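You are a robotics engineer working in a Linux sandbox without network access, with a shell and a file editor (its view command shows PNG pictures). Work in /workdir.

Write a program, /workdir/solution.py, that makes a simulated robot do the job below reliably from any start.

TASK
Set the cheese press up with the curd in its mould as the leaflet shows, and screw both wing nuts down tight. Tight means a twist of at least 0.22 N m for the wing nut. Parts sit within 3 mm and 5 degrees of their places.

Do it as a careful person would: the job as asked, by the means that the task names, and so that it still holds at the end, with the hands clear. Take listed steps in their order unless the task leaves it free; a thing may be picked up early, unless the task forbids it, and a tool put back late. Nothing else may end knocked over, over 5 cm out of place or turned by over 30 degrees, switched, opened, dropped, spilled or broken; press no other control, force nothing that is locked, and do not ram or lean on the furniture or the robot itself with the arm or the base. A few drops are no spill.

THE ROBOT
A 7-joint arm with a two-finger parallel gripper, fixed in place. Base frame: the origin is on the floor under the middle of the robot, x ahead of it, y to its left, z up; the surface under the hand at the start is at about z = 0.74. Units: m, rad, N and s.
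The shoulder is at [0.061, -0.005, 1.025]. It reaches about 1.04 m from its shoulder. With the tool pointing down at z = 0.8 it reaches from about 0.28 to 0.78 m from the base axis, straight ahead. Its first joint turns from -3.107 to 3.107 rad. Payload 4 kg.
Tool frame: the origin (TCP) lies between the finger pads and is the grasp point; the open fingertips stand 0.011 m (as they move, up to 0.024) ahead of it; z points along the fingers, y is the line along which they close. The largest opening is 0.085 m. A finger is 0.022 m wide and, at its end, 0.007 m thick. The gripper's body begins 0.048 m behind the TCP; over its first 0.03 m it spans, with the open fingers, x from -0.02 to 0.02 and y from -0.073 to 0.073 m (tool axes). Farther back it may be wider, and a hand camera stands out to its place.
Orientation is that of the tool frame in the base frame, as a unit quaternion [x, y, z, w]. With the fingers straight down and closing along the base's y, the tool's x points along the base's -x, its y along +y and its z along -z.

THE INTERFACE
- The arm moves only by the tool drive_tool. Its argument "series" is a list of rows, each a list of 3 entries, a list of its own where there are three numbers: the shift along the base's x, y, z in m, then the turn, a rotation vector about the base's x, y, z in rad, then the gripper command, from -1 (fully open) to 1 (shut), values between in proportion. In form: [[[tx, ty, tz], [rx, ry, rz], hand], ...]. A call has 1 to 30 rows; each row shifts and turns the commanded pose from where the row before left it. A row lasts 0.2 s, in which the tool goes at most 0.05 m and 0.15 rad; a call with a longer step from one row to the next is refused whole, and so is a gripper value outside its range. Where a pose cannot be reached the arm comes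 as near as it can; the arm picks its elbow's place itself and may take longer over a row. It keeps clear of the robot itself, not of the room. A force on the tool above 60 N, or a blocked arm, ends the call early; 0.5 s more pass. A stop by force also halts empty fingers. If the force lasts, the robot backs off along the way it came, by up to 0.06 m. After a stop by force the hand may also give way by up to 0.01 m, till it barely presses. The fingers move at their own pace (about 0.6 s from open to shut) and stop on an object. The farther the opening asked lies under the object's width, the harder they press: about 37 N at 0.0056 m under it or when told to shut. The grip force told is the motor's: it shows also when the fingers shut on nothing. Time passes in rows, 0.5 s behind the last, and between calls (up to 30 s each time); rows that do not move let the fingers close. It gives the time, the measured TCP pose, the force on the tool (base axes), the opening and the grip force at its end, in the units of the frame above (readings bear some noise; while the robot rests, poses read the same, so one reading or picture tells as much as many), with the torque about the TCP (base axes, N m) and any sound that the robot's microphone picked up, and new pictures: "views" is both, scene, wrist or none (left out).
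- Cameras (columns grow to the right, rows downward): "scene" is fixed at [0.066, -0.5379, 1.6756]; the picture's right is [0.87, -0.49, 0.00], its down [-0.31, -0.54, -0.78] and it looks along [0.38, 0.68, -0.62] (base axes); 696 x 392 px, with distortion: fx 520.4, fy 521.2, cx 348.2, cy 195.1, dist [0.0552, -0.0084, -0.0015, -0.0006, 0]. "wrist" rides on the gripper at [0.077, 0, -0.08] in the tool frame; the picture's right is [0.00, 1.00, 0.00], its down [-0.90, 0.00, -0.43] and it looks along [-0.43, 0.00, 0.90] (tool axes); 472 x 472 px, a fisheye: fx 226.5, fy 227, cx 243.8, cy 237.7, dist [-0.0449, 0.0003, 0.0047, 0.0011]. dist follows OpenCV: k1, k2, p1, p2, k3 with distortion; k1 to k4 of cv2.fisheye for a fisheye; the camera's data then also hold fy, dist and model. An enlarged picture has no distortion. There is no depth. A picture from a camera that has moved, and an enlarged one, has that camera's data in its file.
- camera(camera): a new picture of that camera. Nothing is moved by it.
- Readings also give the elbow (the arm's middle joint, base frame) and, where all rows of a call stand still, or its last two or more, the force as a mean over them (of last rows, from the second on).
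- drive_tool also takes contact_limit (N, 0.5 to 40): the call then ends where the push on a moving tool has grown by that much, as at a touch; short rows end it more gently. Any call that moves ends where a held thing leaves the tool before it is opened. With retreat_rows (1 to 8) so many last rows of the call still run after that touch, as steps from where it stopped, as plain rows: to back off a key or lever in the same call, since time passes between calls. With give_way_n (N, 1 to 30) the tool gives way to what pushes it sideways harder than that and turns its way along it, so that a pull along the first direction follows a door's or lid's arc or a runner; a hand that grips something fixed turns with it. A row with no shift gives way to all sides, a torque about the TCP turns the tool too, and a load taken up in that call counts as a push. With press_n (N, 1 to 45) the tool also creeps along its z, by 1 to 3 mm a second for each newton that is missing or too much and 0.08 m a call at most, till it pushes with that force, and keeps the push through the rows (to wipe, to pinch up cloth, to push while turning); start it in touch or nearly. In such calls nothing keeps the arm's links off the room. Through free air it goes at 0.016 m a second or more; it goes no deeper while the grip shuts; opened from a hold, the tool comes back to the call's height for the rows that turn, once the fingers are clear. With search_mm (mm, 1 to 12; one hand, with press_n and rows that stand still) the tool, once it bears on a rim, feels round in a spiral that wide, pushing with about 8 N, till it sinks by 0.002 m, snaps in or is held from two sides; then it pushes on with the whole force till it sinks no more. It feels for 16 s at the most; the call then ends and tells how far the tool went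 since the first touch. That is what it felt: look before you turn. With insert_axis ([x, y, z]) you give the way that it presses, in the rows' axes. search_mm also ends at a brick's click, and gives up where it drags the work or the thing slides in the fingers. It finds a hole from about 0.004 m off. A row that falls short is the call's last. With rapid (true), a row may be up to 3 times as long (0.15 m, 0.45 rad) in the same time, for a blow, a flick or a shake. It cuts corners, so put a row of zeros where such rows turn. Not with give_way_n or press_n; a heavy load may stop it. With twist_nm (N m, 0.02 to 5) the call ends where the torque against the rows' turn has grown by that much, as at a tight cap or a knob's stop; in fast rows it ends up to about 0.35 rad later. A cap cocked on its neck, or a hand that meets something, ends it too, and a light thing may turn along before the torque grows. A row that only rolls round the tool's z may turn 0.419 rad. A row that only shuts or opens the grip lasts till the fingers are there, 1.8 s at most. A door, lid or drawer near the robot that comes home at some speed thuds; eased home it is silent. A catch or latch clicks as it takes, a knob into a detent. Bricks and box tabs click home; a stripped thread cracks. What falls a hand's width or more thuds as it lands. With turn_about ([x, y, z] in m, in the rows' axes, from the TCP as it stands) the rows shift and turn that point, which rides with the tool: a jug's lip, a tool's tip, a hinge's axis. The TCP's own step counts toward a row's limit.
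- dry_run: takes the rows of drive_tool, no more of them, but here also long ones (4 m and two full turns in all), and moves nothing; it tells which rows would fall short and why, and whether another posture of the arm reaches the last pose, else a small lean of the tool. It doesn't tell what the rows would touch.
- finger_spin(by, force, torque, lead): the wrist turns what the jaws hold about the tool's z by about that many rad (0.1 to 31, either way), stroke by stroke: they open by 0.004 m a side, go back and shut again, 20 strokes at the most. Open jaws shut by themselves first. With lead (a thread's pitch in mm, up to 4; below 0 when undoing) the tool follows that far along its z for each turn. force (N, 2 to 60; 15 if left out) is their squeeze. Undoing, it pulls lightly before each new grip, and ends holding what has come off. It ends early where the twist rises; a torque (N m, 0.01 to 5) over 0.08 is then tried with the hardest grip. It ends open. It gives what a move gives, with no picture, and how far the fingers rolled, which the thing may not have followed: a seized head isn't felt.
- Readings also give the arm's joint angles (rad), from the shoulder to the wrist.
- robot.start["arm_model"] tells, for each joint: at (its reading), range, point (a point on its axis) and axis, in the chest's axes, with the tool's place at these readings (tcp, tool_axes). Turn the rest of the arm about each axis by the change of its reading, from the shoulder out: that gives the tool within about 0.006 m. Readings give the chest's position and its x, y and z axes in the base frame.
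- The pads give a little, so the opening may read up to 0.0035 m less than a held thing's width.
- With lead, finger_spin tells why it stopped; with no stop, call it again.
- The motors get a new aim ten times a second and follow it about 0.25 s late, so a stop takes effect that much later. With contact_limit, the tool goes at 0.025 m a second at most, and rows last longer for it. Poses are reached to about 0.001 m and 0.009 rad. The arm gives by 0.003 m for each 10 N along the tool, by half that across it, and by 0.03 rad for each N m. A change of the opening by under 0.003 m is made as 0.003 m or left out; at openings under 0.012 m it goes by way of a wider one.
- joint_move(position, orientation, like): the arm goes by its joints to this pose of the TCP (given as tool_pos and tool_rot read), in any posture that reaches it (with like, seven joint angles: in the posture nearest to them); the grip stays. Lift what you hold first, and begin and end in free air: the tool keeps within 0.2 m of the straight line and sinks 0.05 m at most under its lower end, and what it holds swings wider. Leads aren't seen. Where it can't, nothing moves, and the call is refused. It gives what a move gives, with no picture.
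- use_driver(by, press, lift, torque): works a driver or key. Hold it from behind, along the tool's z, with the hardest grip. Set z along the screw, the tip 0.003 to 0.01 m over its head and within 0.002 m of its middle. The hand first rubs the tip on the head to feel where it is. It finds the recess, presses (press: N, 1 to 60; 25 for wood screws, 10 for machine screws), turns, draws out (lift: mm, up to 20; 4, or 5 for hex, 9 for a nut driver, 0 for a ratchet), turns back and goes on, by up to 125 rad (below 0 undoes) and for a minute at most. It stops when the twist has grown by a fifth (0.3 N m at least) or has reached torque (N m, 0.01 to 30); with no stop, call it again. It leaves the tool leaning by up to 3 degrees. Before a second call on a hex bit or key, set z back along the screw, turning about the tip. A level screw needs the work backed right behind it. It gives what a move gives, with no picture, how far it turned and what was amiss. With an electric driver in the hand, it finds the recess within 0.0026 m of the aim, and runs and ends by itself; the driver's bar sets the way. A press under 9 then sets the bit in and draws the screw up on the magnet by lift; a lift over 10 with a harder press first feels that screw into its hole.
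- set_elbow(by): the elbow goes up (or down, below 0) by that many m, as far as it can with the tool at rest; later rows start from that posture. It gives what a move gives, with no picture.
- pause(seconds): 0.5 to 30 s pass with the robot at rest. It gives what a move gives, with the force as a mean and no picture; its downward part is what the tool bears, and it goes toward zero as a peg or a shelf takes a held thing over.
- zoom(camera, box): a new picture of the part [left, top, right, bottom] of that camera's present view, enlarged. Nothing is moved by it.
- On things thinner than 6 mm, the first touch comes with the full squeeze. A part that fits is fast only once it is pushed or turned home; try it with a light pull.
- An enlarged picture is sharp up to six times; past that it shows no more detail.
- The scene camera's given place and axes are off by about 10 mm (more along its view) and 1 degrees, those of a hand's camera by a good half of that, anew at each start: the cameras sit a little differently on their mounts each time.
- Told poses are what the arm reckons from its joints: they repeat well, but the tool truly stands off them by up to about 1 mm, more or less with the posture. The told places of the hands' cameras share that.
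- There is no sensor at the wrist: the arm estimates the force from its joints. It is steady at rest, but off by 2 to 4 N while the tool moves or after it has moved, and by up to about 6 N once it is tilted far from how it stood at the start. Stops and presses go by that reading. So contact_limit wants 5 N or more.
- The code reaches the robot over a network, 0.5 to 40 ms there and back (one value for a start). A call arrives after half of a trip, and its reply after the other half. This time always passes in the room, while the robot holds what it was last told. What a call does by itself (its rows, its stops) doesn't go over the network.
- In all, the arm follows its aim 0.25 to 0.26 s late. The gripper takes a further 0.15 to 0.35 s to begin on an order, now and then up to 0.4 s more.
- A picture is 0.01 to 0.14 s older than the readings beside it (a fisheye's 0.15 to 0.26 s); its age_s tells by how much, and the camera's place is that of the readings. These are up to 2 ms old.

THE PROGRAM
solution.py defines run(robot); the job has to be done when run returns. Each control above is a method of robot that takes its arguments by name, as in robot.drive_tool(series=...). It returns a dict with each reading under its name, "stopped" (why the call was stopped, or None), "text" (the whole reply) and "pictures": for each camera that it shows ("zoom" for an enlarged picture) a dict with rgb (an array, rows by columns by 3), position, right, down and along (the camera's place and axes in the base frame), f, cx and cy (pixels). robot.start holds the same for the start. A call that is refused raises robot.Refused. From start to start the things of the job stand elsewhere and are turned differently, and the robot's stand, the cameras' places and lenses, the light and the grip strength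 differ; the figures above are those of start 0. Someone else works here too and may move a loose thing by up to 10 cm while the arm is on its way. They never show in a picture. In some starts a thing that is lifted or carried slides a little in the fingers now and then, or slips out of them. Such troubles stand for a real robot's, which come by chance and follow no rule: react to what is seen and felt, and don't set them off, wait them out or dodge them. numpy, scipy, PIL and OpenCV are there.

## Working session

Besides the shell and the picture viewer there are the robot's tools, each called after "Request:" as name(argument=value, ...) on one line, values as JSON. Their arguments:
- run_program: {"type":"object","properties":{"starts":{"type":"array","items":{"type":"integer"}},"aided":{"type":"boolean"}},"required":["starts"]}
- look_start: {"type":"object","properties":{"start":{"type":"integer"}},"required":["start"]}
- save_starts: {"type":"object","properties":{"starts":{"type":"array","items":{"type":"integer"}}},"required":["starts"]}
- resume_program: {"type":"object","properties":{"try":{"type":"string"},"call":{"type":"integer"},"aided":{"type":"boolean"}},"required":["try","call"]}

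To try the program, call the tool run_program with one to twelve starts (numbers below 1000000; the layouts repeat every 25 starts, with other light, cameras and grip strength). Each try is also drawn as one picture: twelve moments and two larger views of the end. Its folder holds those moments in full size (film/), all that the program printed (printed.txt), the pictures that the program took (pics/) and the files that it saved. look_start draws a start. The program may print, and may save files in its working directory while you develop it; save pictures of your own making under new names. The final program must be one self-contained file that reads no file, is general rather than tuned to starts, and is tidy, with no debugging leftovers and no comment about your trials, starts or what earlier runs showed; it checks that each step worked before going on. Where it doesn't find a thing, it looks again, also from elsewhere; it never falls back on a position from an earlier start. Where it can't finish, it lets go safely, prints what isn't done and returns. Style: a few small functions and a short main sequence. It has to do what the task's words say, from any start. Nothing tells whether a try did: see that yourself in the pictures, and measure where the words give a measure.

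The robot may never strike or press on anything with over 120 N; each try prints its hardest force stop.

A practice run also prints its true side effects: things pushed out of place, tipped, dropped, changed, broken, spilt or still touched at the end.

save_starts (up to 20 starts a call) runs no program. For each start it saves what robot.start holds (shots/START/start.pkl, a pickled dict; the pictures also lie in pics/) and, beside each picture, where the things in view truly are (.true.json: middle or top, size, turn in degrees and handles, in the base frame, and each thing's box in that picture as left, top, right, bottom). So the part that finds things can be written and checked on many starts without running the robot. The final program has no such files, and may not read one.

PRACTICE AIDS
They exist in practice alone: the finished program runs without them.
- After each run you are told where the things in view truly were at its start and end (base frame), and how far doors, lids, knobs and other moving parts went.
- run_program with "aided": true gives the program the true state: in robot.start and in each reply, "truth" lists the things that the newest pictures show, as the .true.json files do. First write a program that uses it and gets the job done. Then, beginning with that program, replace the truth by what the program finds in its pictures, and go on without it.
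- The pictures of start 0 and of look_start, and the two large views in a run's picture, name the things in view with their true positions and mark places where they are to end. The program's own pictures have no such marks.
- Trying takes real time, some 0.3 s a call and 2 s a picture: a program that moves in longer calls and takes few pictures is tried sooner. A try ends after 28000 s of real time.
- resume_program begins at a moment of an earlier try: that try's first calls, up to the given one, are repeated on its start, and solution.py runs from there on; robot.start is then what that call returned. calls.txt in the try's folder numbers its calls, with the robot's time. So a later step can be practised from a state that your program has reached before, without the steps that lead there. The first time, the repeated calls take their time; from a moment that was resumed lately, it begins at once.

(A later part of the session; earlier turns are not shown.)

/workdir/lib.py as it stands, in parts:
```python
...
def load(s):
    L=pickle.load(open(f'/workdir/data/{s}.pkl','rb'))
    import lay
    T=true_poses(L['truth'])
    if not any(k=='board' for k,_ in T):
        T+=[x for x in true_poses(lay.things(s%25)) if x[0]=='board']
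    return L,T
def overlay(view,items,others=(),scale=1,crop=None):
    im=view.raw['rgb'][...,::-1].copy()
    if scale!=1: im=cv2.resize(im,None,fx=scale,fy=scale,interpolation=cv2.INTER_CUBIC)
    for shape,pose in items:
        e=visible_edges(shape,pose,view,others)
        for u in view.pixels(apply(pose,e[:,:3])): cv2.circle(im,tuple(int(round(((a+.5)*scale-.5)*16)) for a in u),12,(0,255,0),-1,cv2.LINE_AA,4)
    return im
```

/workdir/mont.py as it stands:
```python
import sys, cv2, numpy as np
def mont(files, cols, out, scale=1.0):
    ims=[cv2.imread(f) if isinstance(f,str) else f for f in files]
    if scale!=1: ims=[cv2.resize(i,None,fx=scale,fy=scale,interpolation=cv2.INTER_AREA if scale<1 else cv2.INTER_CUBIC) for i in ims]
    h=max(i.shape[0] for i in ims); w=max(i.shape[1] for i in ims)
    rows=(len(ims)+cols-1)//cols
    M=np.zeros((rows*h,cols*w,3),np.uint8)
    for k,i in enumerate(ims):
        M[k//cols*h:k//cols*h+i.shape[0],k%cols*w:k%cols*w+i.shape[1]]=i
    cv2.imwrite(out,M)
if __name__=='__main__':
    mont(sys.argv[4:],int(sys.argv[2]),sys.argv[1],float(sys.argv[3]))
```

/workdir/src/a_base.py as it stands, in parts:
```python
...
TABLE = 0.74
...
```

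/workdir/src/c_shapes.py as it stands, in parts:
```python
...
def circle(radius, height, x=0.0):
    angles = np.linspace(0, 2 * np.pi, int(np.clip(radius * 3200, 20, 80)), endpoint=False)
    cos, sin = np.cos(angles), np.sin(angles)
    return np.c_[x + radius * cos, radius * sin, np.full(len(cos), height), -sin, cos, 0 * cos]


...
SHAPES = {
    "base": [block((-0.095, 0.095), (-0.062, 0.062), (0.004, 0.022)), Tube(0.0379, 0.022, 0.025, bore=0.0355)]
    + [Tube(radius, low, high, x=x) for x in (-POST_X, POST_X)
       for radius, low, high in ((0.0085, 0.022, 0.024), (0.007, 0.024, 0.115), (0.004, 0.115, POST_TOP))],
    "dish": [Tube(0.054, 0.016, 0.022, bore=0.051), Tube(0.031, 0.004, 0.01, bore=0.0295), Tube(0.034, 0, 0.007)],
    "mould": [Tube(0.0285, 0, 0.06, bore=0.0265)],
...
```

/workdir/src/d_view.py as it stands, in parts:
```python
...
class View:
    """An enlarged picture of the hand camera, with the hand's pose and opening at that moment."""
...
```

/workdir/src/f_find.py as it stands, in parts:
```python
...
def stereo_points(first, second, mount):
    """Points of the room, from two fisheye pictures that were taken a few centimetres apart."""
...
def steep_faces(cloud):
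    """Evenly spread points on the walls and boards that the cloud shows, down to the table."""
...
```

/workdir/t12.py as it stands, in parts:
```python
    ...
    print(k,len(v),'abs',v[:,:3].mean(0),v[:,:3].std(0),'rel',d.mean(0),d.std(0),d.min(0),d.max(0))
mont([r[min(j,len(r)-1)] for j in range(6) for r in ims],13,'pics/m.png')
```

```bash
cd /workdir && cat >> lib.py <<'E'
def getlog(run):
    L=pickle.load(open(glob.glob(f'/workdir/runs/{run}*/log.pkl')[0],'rb'))['log']
    return L
def view_of(e,mount=None): return View(e['pic'],e['mount'] if mount is None else mount,e['width'])
def after(L,e):
    return L[min(len(L)-1,[x['n'] for x in L].index(e['n'])+1)]
E
cat > ov.py <<'E'
from lib import *
L=getlog(sys.argv[1]); ims=[]; sc=float(os.environ.get('S',1.05))
for n in map(int,sys.argv[3:]):
    e=[x for x in L if x['n']<=n][-1]; nx=after(L,e); v=view_of(e); items=[]
    if e['held']:
        h=(nx['held'] or e['held'])[1]; items=[(SHAPES[e['held'][0]],v.tool@h)]
    else:
        items=[(SHAPES[k],P) for k,P in nx['loose']]
    im=overlay(v,items if not os.environ.get('RAW') else [],scale=sc)
    if not os.environ.get('RAW'):
        c=cv2.resize(v.clear,im.shape[:2]); im[cv2.Canny((c*255).astype(np.uint8),50,100)>0]=(255,0,255)
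    cv2.putText(im,str(e['n']),(5,20),0,.6,(255,255,255),2); ims.append(im)
mont(ims,int(sys.argv[2]),'pics/m.png')
E
python3 ov.py 016_start28 3 45 57 86 133 162 191 242 254 283
```

```text
(no output)
```

View /workdir/pics/m.png

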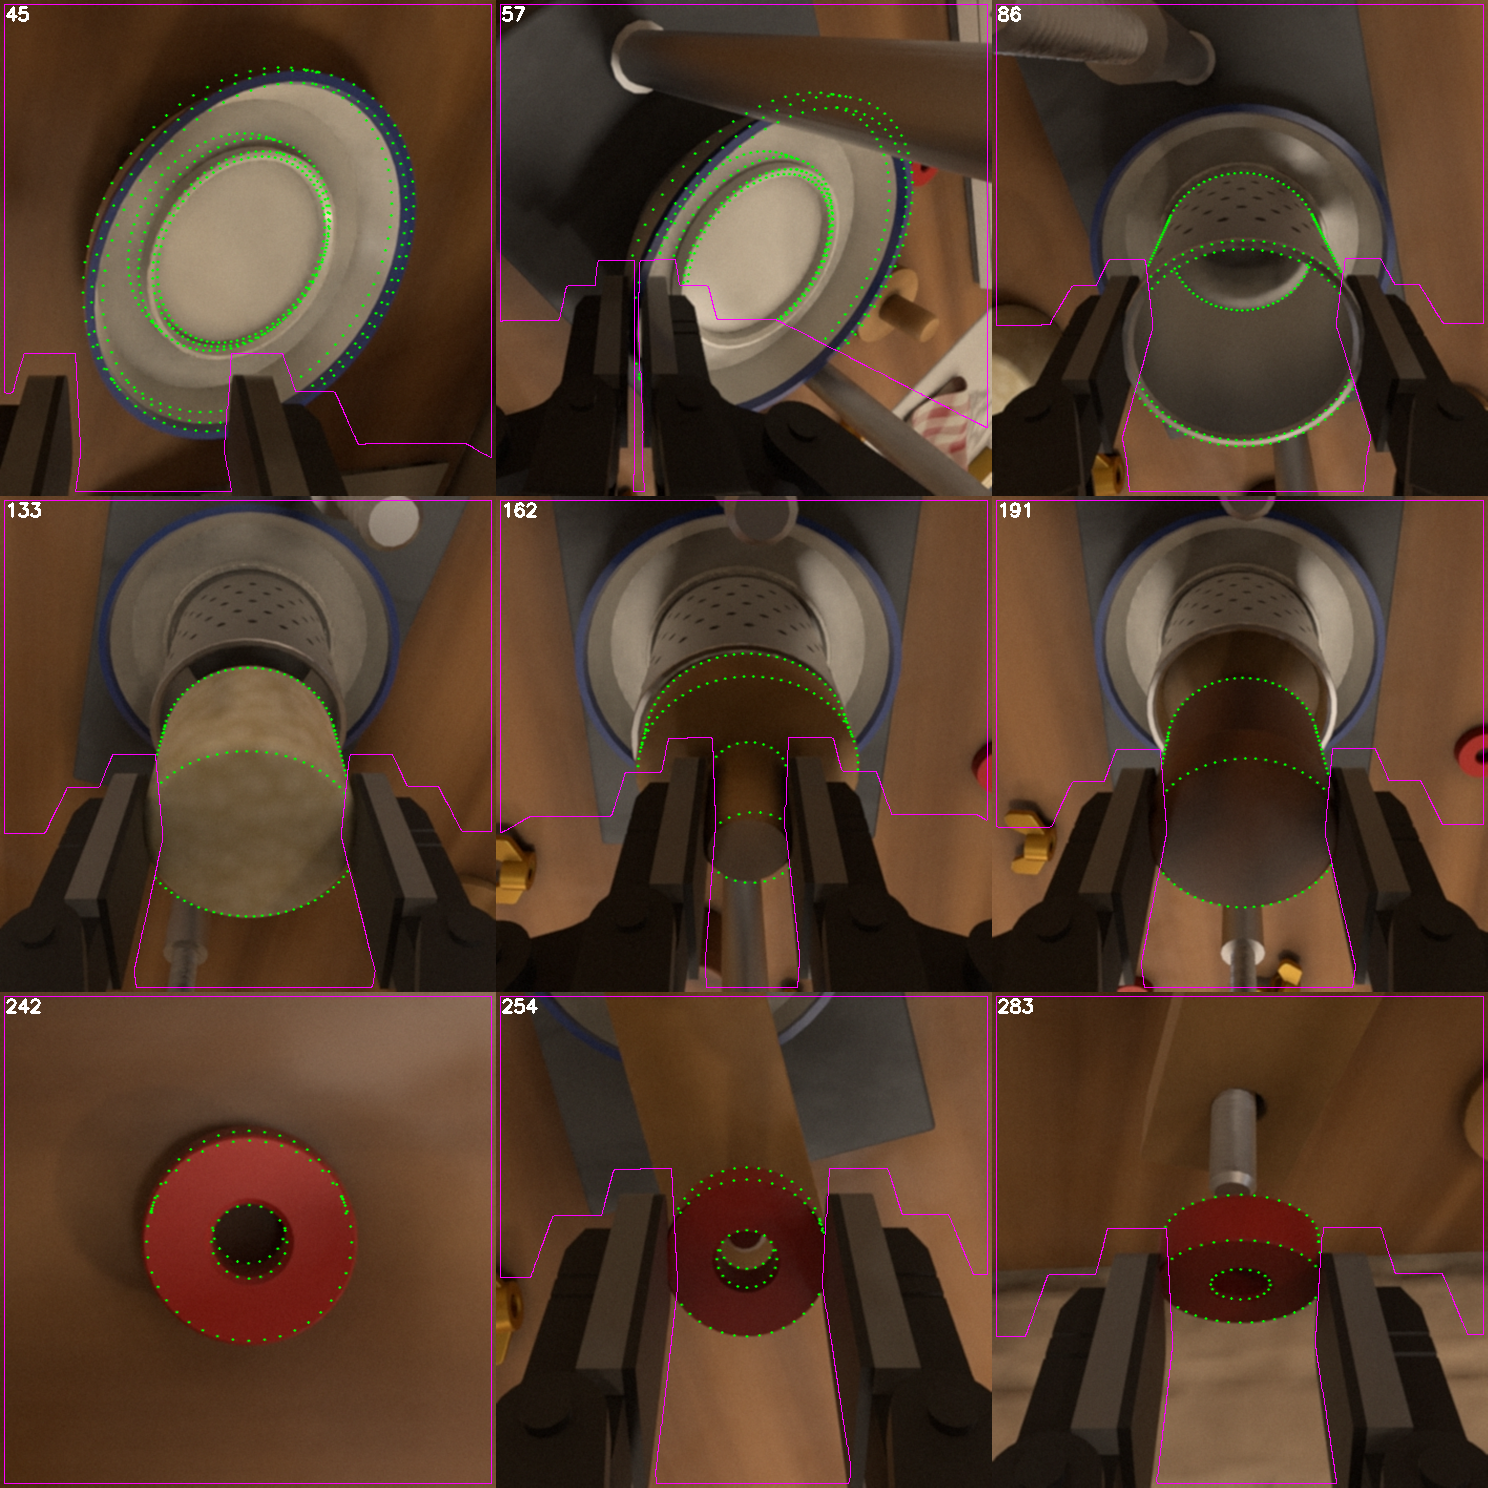

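```bash
cd /workdir && RAW=1 S=1.6 python3 ov.py 016_start28 2 41 63 74 110
```

```text
(no output)
```

View /workdir/pics/m.png

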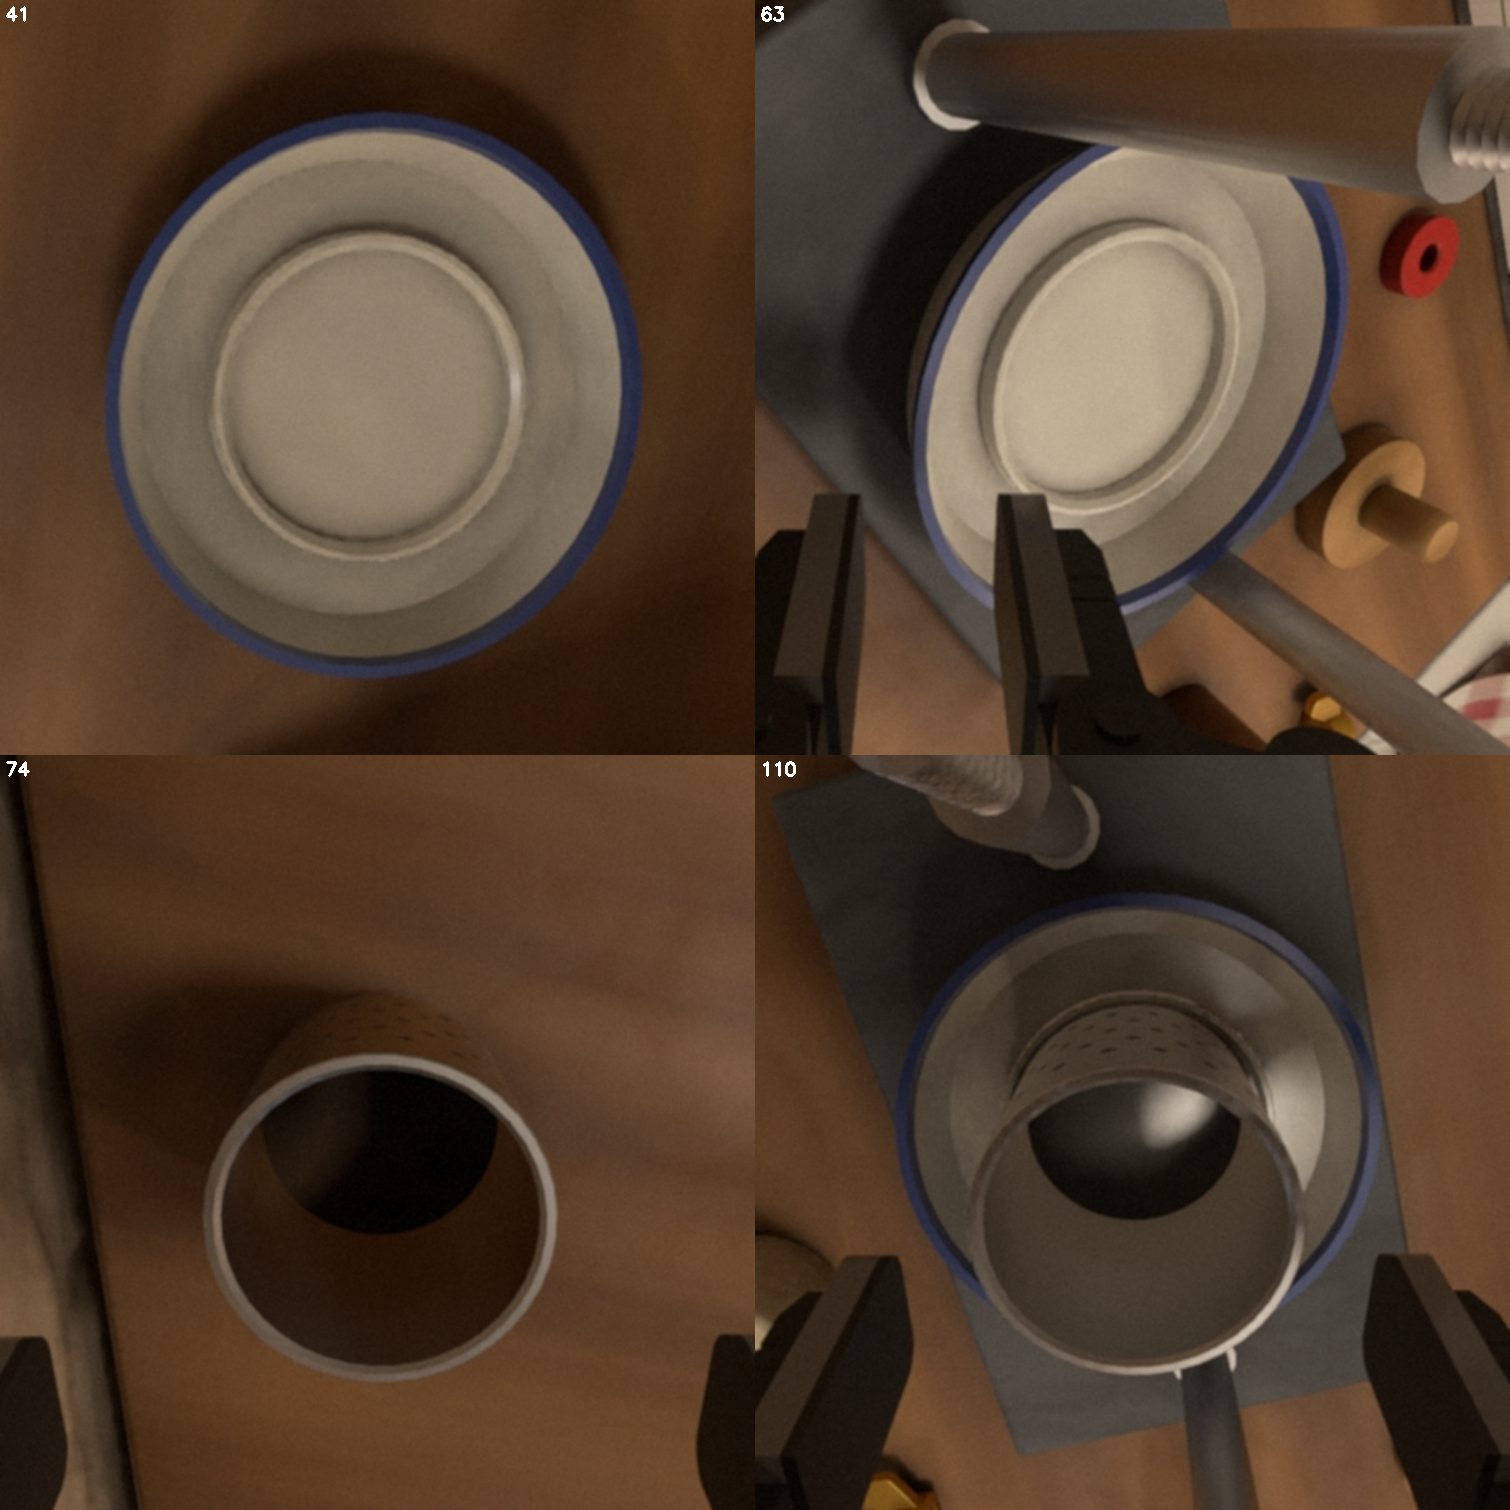

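```bash
cd /workdir && cat > room.py <<'E'
from lib import *
ims=[]
for run in sys.argv[1:]:
    L=getlog(run); F=[e for e in L if e['pic'].get('model')=='fisheye']; e=[e for e in L if e['loose']][0]; m=e['mount']; c=e['press'][0][:3,3]
    P=np.vstack([stereo_points(F[i]['pic'],F[i+1]['pic'],m) for i in range(0,len(F)-1,2)])
    Q=P[(np.linalg.norm(P-c,axis=1)<.7)&(P[:,2]>TABLE+.03)]; R=steep_faces(Q)
    im=np.zeros((500,500,3),np.uint8)
    def px(p): return (int(250-(p[1]-c[1])*450),int(250-(p[0]-c[0])*450))
    for p in R: cv2.circle(im,px(p),1,(110,110,110),-1)
    col=cv2.applyColorMap(np.clip((P[:,2]-.72)/.33*255,0,255).astype(np.uint8)[None],cv2.COLORMAP_JET)[0]
    for p,k in zip(P,col): cv2.circle(im,px(p),0,[int(x) for x in k],-1)
    for k,T in e['loose']: cv2.putText(im,k[0],px(T[:3,3]),0,.5,(255,255,255))
    ims.append(im); print(run,len(P),len(Q),len(R))
    if len(sys.argv)==2: ims+=[F[0]['pic']['rgb'][...,::-1],F[2]['pic']['rgb'][...,::-1]]
mont(ims,3,'pics/m.png')
E
python3 room.py 016_start28
```

```text
016_start28 1796 1239 589
```

View /workdir/pics/m.png

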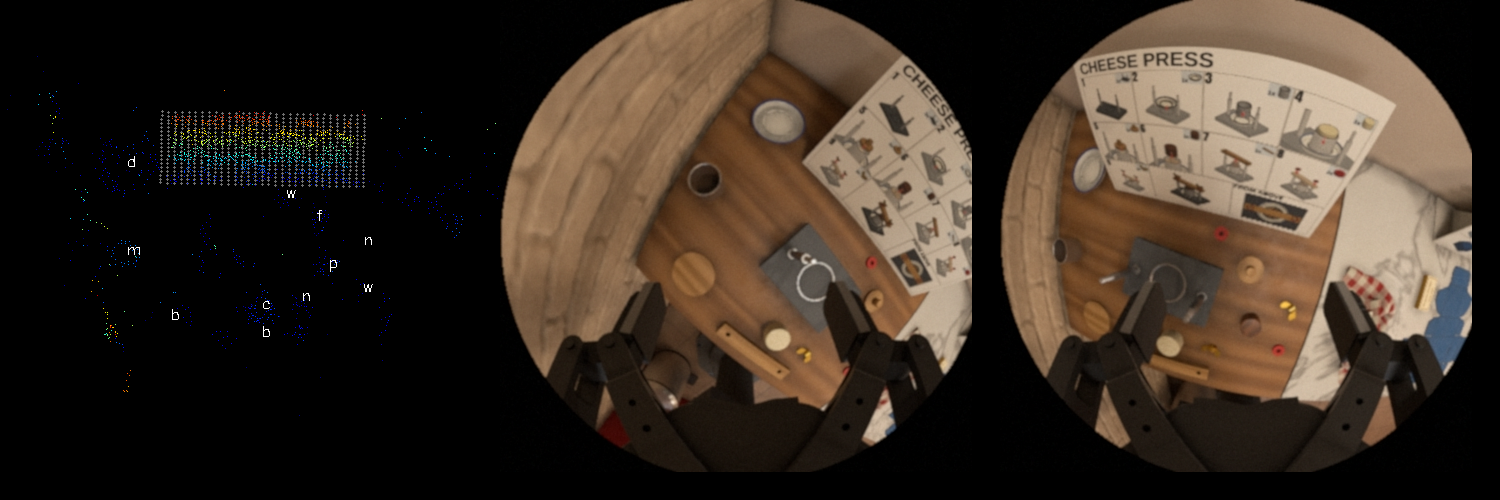

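```bash
cd /workdir; ls; wc -l src/*.py dev.py lib.py ov.py; cat src/a_base.py src/b_arm.py src/c_shapes.py
```

```text
__pycache__
cal0.npy
core0.py
data
dev.py
exp.py
lay.py
lib.py
lst.py
mk.sh
mont.py
ov.py
pics
room.py
runs
shots
show.py
sol_next.py
solution.py
src
start0
t1.py
t10.py
t11.py
t12.py
t13.py
t2.py
t3.py
t4.py
t5.py
t6.py
t7.py
t8.py
t9.py
vis0.py
x.pkl
   98 src/a_base.py
   81 src/b_arm.py
  109 src/c_shapes.py
   78 src/d_view.py
   84 src/e_fit.py
  144 src/f_find.py
   97 src/g_plan.py
  250 src/h_cell.py
   64 dev.py
   36 lib.py
   13 ov.py
 1054 total
"""Sets the cheese press up as its leaflet shows and screws both wing nuts down tight.

Poses are 4 x 4 matrices in the base frame. A part's own frame has its origin under its middle
and its z along its axis. Units: m, rad, N.
"""
import itertools

import cv2
import numpy as np
from scipy import ndimage
from scipy.optimize import least_squares
from scipy.spatial import ConvexHull
from scipy.spatial.transform import Rotation

TABLE = 0.74
SHOULDER = np.array([0.06, 0.0, 1.025])
UPPER_ARM, FOREARM, HAND_LENGTH = 0.421, 0.314, 0.31
WIDEST = 0.085
X, Y, Z = np.eye(3)


class Trouble(Exception):
    """A step could not be done."""


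class Missed(Trouble):
    """A part is not where it should be; the step can be tried again."""


# ---------------------------------------------------------------- geometry

def frame(place=(0, 0, 0), turn=(0, 0, 0)):
    pose = np.eye(4)
    pose[:3, :3] = Rotation.from_rotvec(turn).as_matrix()
    pose[:3, 3] = place
    return pose


def apply(pose, points):
    return np.asarray(points) @ pose[:3, :3].T + pose[:3, 3]


def shifted(pose, by):
    return frame(by) @ pose


def nudged(pose, changes, axes=np.eye(3)):
    """The pose after a shift and a turn about its own origin, both given in those axes."""
    return frame(pose[:3, 3] + axes @ changes[:3], axes @ changes[3:6]) @ frame(-pose[:3, 3]) @ pose


def turn_of(pose):
    return Rotation.from_matrix(pose[:3, :3]).as_rotvec()


def wrap(angle):
    return (angle + np.pi) % (2 * np.pi) - np.pi


def heading(angle):
    return np.array([np.cos(angle), np.sin(angle), 0.0])


def bearing(point):
    """The direction in which the point lies from the shoulder."""
    return np.arctan2(point[1] - SHOULDER[1], point[0] - SHOULDER[0])


def swing(start, end):
    """The shortest turn that takes one direction to another."""
    axis = np.cross(start, end)
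    size = np.linalg.norm(axis)
    return axis / max(size, 1e-9) * np.arctan2(size, np.dot(start, end))


def hand_pose(place, yaw, lean=(0, 0, 0)):
    """Fingers down with the camera toward yaw, then leant by a rotation vector."""
    return frame(place, lean) @ frame(turn=yaw * Z) @ frame(turn=np.pi * X)


def lean_toward(direction, angle):
    return np.cross(-Z, heading(direction)) * angle


def lean_and_yaw(pose):
    lean = swing(-Z, pose[:3, 2])
    side = frame(turn=-lean)[:3, :3] @ pose[:3, 0]
    return lean, np.arctan2(side[1], side[0])


def fingertip(opening):
    """How far the fingertips stand ahead of the TCP; the fingers swing on links."""
    return np.sqrt(0.0572 ** 2 - (opening / 2 - 0.006) ** 2) - 0.0329


inverse = np.linalg.inv




# ---------------------------------------------------------------- the arm

def route(start, goal, step=0.04, long_way=False):
    """Poses along a straight line to the goal, turning the short or the long way round."""
    (lean0, yaw0), (lean1, yaw1) = lean_and_yaw(start), lean_and_yaw(goal)
    shift, turn = (goal - start)[:3, 3], wrap(yaw1 - yaw0)
    turn -= long_way * np.copysign(2 * np.pi, turn)
    rows = max(np.linalg.norm(shift) / step, (abs(turn) + np.linalg.norm(lean1 - lean0)) / 0.125)
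    return [hand_pose(start[:3, 3] + t * shift, yaw0 + t * turn, lean0 + t * (lean1 - lean0))
            for t in np.linspace(0, 1, int(rows) + 2)[1:]]


def wrist_of(pose):
    return pose[:3, 3] - HAND_LENGTH * pose[:3, 2] - SHOULDER


def pulled_in(pose):
    """The pose, brought as much nearer to the robot as the arm's length asks for."""
    wrist = wrist_of(pose)
    excess = np.hypot(*wrist[:2]) - np.sqrt(0.722 ** 2 - wrist[2] ** 2)
    return shifted(pose, -max(0.0, excess) * heading(np.arctan2(wrist[1], wrist[0])))


def strain(pose):
    """How near the arm, with its elbow up, comes to its limits at this pose; 0 is at ease."""
    wrist = wrist_of(pose)
    stretch, out = np.linalg.norm(wrist), heading(np.arctan2(wrist[1], wrist[0]))
    drop = np.arccos(np.clip((FOREARM ** 2 + stretch ** 2 - UPPER_ARM ** 2) / (2 * FOREARM * stretch), -1, 1))
    slope = np.arcsin(wrist[2] / stretch) - drop
    forearm = np.cos(slope) * out + np.sin(slope) * Z
    hinge = swing(forearm, pose[:3, 2])
    bend = np.linalg.norm(hinge)
    twist = np.arccos(np.clip(hinge @ np.cross(Z, out) / (bend + 1e-9), -1, 1))
    roll = np.arctan2(pose[:3, 0] @ hinge, pose[:3, 0] @ np.cross(pose[:3, 2], hinge))
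    excess = [(stretch - 0.7) / 0.015, (stretch - 0.726) / 0.001, (0.33 - stretch) / 0.02,
              (0.5 - bend) / 0.2, (bend - 1.75) / 0.1, (twist - 2.0) / 0.3, (abs(roll) - 2.2) / 0.25]
    return (np.maximum(excess, 0) ** 2).sum()


class Arm:
    """Drives the tool and keeps track of the pose and the opening that were asked for."""

    def __init__(self, robot):
        self.robot = robot
        self.reading = robot.start
        self.aim = self.pose
        self.opening = WIDEST

    @property
    def pose(self):
        return frame(self.reading["tool_pos"], Rotation.from_quat(self.reading["tool_rot"]).as_rotvec())

    def follow(self, poses, **limits):
        """Runs through the poses; returns why it ended early, or None."""
        hand = float(np.clip(1 - 2 * self.opening / WIDEST, -1, 1))
        for first in range(0, len(poses), 30):
            rows = []
            for pose in poses[first:first + 30]:
                rows.append([list((pose - self.aim)[:3, 3]), list(turn_of(pose @ inverse(self.aim))), hand])
                self.aim = pose
            self.reading = self.robot.drive_tool(series=rows, **limits)
            why = self.reading["stopped"] or ("out of reach" if "out of reach" in self.reading["text"] else None)
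            if why:
                self.aim = self.pose
                return why
            lag = np.r_[(self.pose - self.aim)[:3, 3], turn_of(self.pose @ inverse(self.aim))]
            self.aim = nudged(self.aim, 0.3 * lag)
        return None

    def move(self, goal, step=0.04, **limits):
        return self.follow(route(self.aim, goal, step), **limits)

    def grip(self, opening):
        self.opening = opening
        self.follow([self.aim])
        return self.reading["width"]

    def rest(self):
        self.reading = self.robot.pause(seconds=0.5)


# ---------------------------------------------------------------- shapes

def segment(start, end):
    """Points along a straight edge, each with the edge's direction."""
    way = np.subtract(end, start)
    count = int(np.clip(np.linalg.norm(way) / 0.002, 3, 30))
    return np.c_[start + np.outer((np.arange(count) + 0.5) / count, way), np.tile(way / np.linalg.norm(way), (count, 1))]


def circle(radius, height, x=0.0):
    angles = np.linspace(0, 2 * np.pi, int(np.clip(radius * 3200, 20, 80)), endpoint=False)
    cos, sin = np.cos(angles), np.sin(angles)
    return np.c_[x + radius * cos, radius * sin, np.full(len(cos), height), -sin, cos, 0 * cos]


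class Tube:
    """An upright cylinder, hollow where it has a bore."""

    def __init__(self, radius, low, high, bore=0.0, x=0.0):
        self.radius, self.low, self.high, self.bore, self.x = radius, low, high, bore, x

    def distance(self, points):
        out, up = np.hypot(points[..., 0] - self.x, points[..., 1]), points[..., 2]
        wall = np.maximum(out - self.radius, self.bore - out) if self.bore else out - self.radius
        return np.maximum(wall, np.maximum(self.low - up, up - self.high))

    def edges(self, eye):
        """Its rims, and its two flanks as seen from the eye."""
        rims = [circle(radius, height, self.x) for radius in (self.radius, self.bore) if radius
                for height in (self.low, self.high)]
        toward = np.arctan2(eye[1], eye[0] - self.x)
        aside = np.arccos(self.radius / max(self.radius, np.hypot(eye[1], eye[0] - self.x)))
        feet = [self.x * X + self.radius * heading(toward + side * aside) for side in (-1, 1)]
        return np.vstack(rims + [segment(foot + self.low * Z, foot + self.high * Z) for foot in feet])


class Prism:
    """A convex outline, drawn out between two levels of a frame of its own."""

    def __init__(self, outline, low, high, pose=np.eye(4)):
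        self.rings = [apply(pose, np.c_[outline, np.full(len(outline), level)]) for level in (low, high)]
        self.faces = np.unique(ConvexHull(np.vstack(self.rings)).equations.round(6), axis=0)

    def distance(self, points):
        return (points @ self.faces[:, :3].T + self.faces[:, 3]).max(axis=-1)

    def edges(self, eye):
        sides = [segment(ring[k - 1], ring[k]) for ring in self.rings for k in range(len(ring))]
        return np.vstack(sides + [segment(*ends) for ends in zip(*self.rings)])


class Placed:
    """A solid that stands at a pose within a larger shape."""

    def __init__(self, solid, pose):
        self.solid, self.pose, self.back = solid, pose, inverse(pose)

    def distance(self, points):
        return self.solid.distance(apply(self.back, points))

    def edges(self, eye):
        edges = self.solid.edges(apply(self.back, eye))
        return np.c_[apply(self.pose, edges[:, :3]), edges[:, 3:] @ self.pose[:3, :3].T]


def block(xs, ys, zs):
    return Prism([(xs[0], ys[0]), (xs[1], ys[0]), (xs[1], ys[1]), (xs[0], ys[1])], *zs)


def distance(shape, pose, points):
    """How far the points lie outside a shape that stands at that pose."""
    local = apply(inverse(pose), points)
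    return np.min([solid.distance(local) for solid in shape], axis=0)


def hand_shape(opening):
    half, tip = opening / 2, fingertip(opening)
    fingers = [solid for side in (-1, 1) for solid in (
        block((-0.011, 0.011), (side * half, side * (half + 0.008)), (tip - 0.038, tip)),
        block((-0.008, 0.008), (side * half, side * (half + 0.016)), (tip - 0.038, tip - 0.008)),
        Prism([(side * half, tip - 0.036), (side * (half + 0.024), tip - 0.036), (side * 0.073, -0.06),
               (side * 0.06, -0.085), (side * 0.005, -0.085)], -0.02, 0.02, frame(turn=np.ones(3) * 2 * np.pi / 3 ** 1.5)))]
    return fingers + [block((-0.038, 0.038), (-0.04, 0.04), (-0.085, -0.06))]


WRIST = [block((-0.043, 0.043), (-0.046, 0.046), (-0.36, -0.08)),
         block((0.04, 0.106), (-0.019, 0.019), (-0.12, -0.071)),
         block((-0.066, -0.035), (-0.023, 0.023), (-0.13, -0.085)),
         block((0.03, 0.081), (-0.049, 0.049), (-0.186, -0.14))]

POST_X, POST_TOP = 0.0726, 0.152
WING = np.array([(0.0087, 0.0035), (0.0207, 0.0095), (0.0207, 0.022), (0.0125, 0.023), (0.008, 0.012)])
SHAPES = {
    "base": [block((-0.095, 0.095), (-0.062, 0.062), (0.004, 0.022)), Tube(0.0379, 0.022, 0.025, bore=0.0355)]
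    + [Tube(radius, low, high, x=x) for x in (-POST_X, POST_X)
       for radius, low, high in ((0.0085, 0.022, 0.024), (0.007, 0.024, 0.115), (0.004, 0.115, POST_TOP))],
    "dish": [Tube(0.054, 0.016, 0.022, bore=0.051), Tube(0.031, 0.004, 0.01, bore=0.0295), Tube(0.034, 0, 0.007)],
    "mould": [Tube(0.0285, 0, 0.06, bore=0.0265)],
    "curd": [Tube(0.0243, 0, 0.038)],
    "follower": [Tube(0.0255, 0, 0.012), Tube(0.009, 0.012, 0.036)],
    "pusher": [Tube(0.02, 0, 0.036)],
    "bar": [block((-0.092, 0.092), (-0.015, 0.015), (0, 0.018))] + [Tube(0.00465, 0, 0.018, x=x) for x in (-POST_X, POST_X)],
    "washer": [Tube(0.0125, 0, 0.008, bore=0.0046)],
    "nut": [Tube(0.00875, 0, 0.012, bore=0.004)]
    + [Prism(WING * (side, 1), -0.002, 0.002, frame(turn=np.pi / 2 * X)) for side in (-1, 1)],
    "board": [Tube(0.043, 0, 0.008)],
}
```

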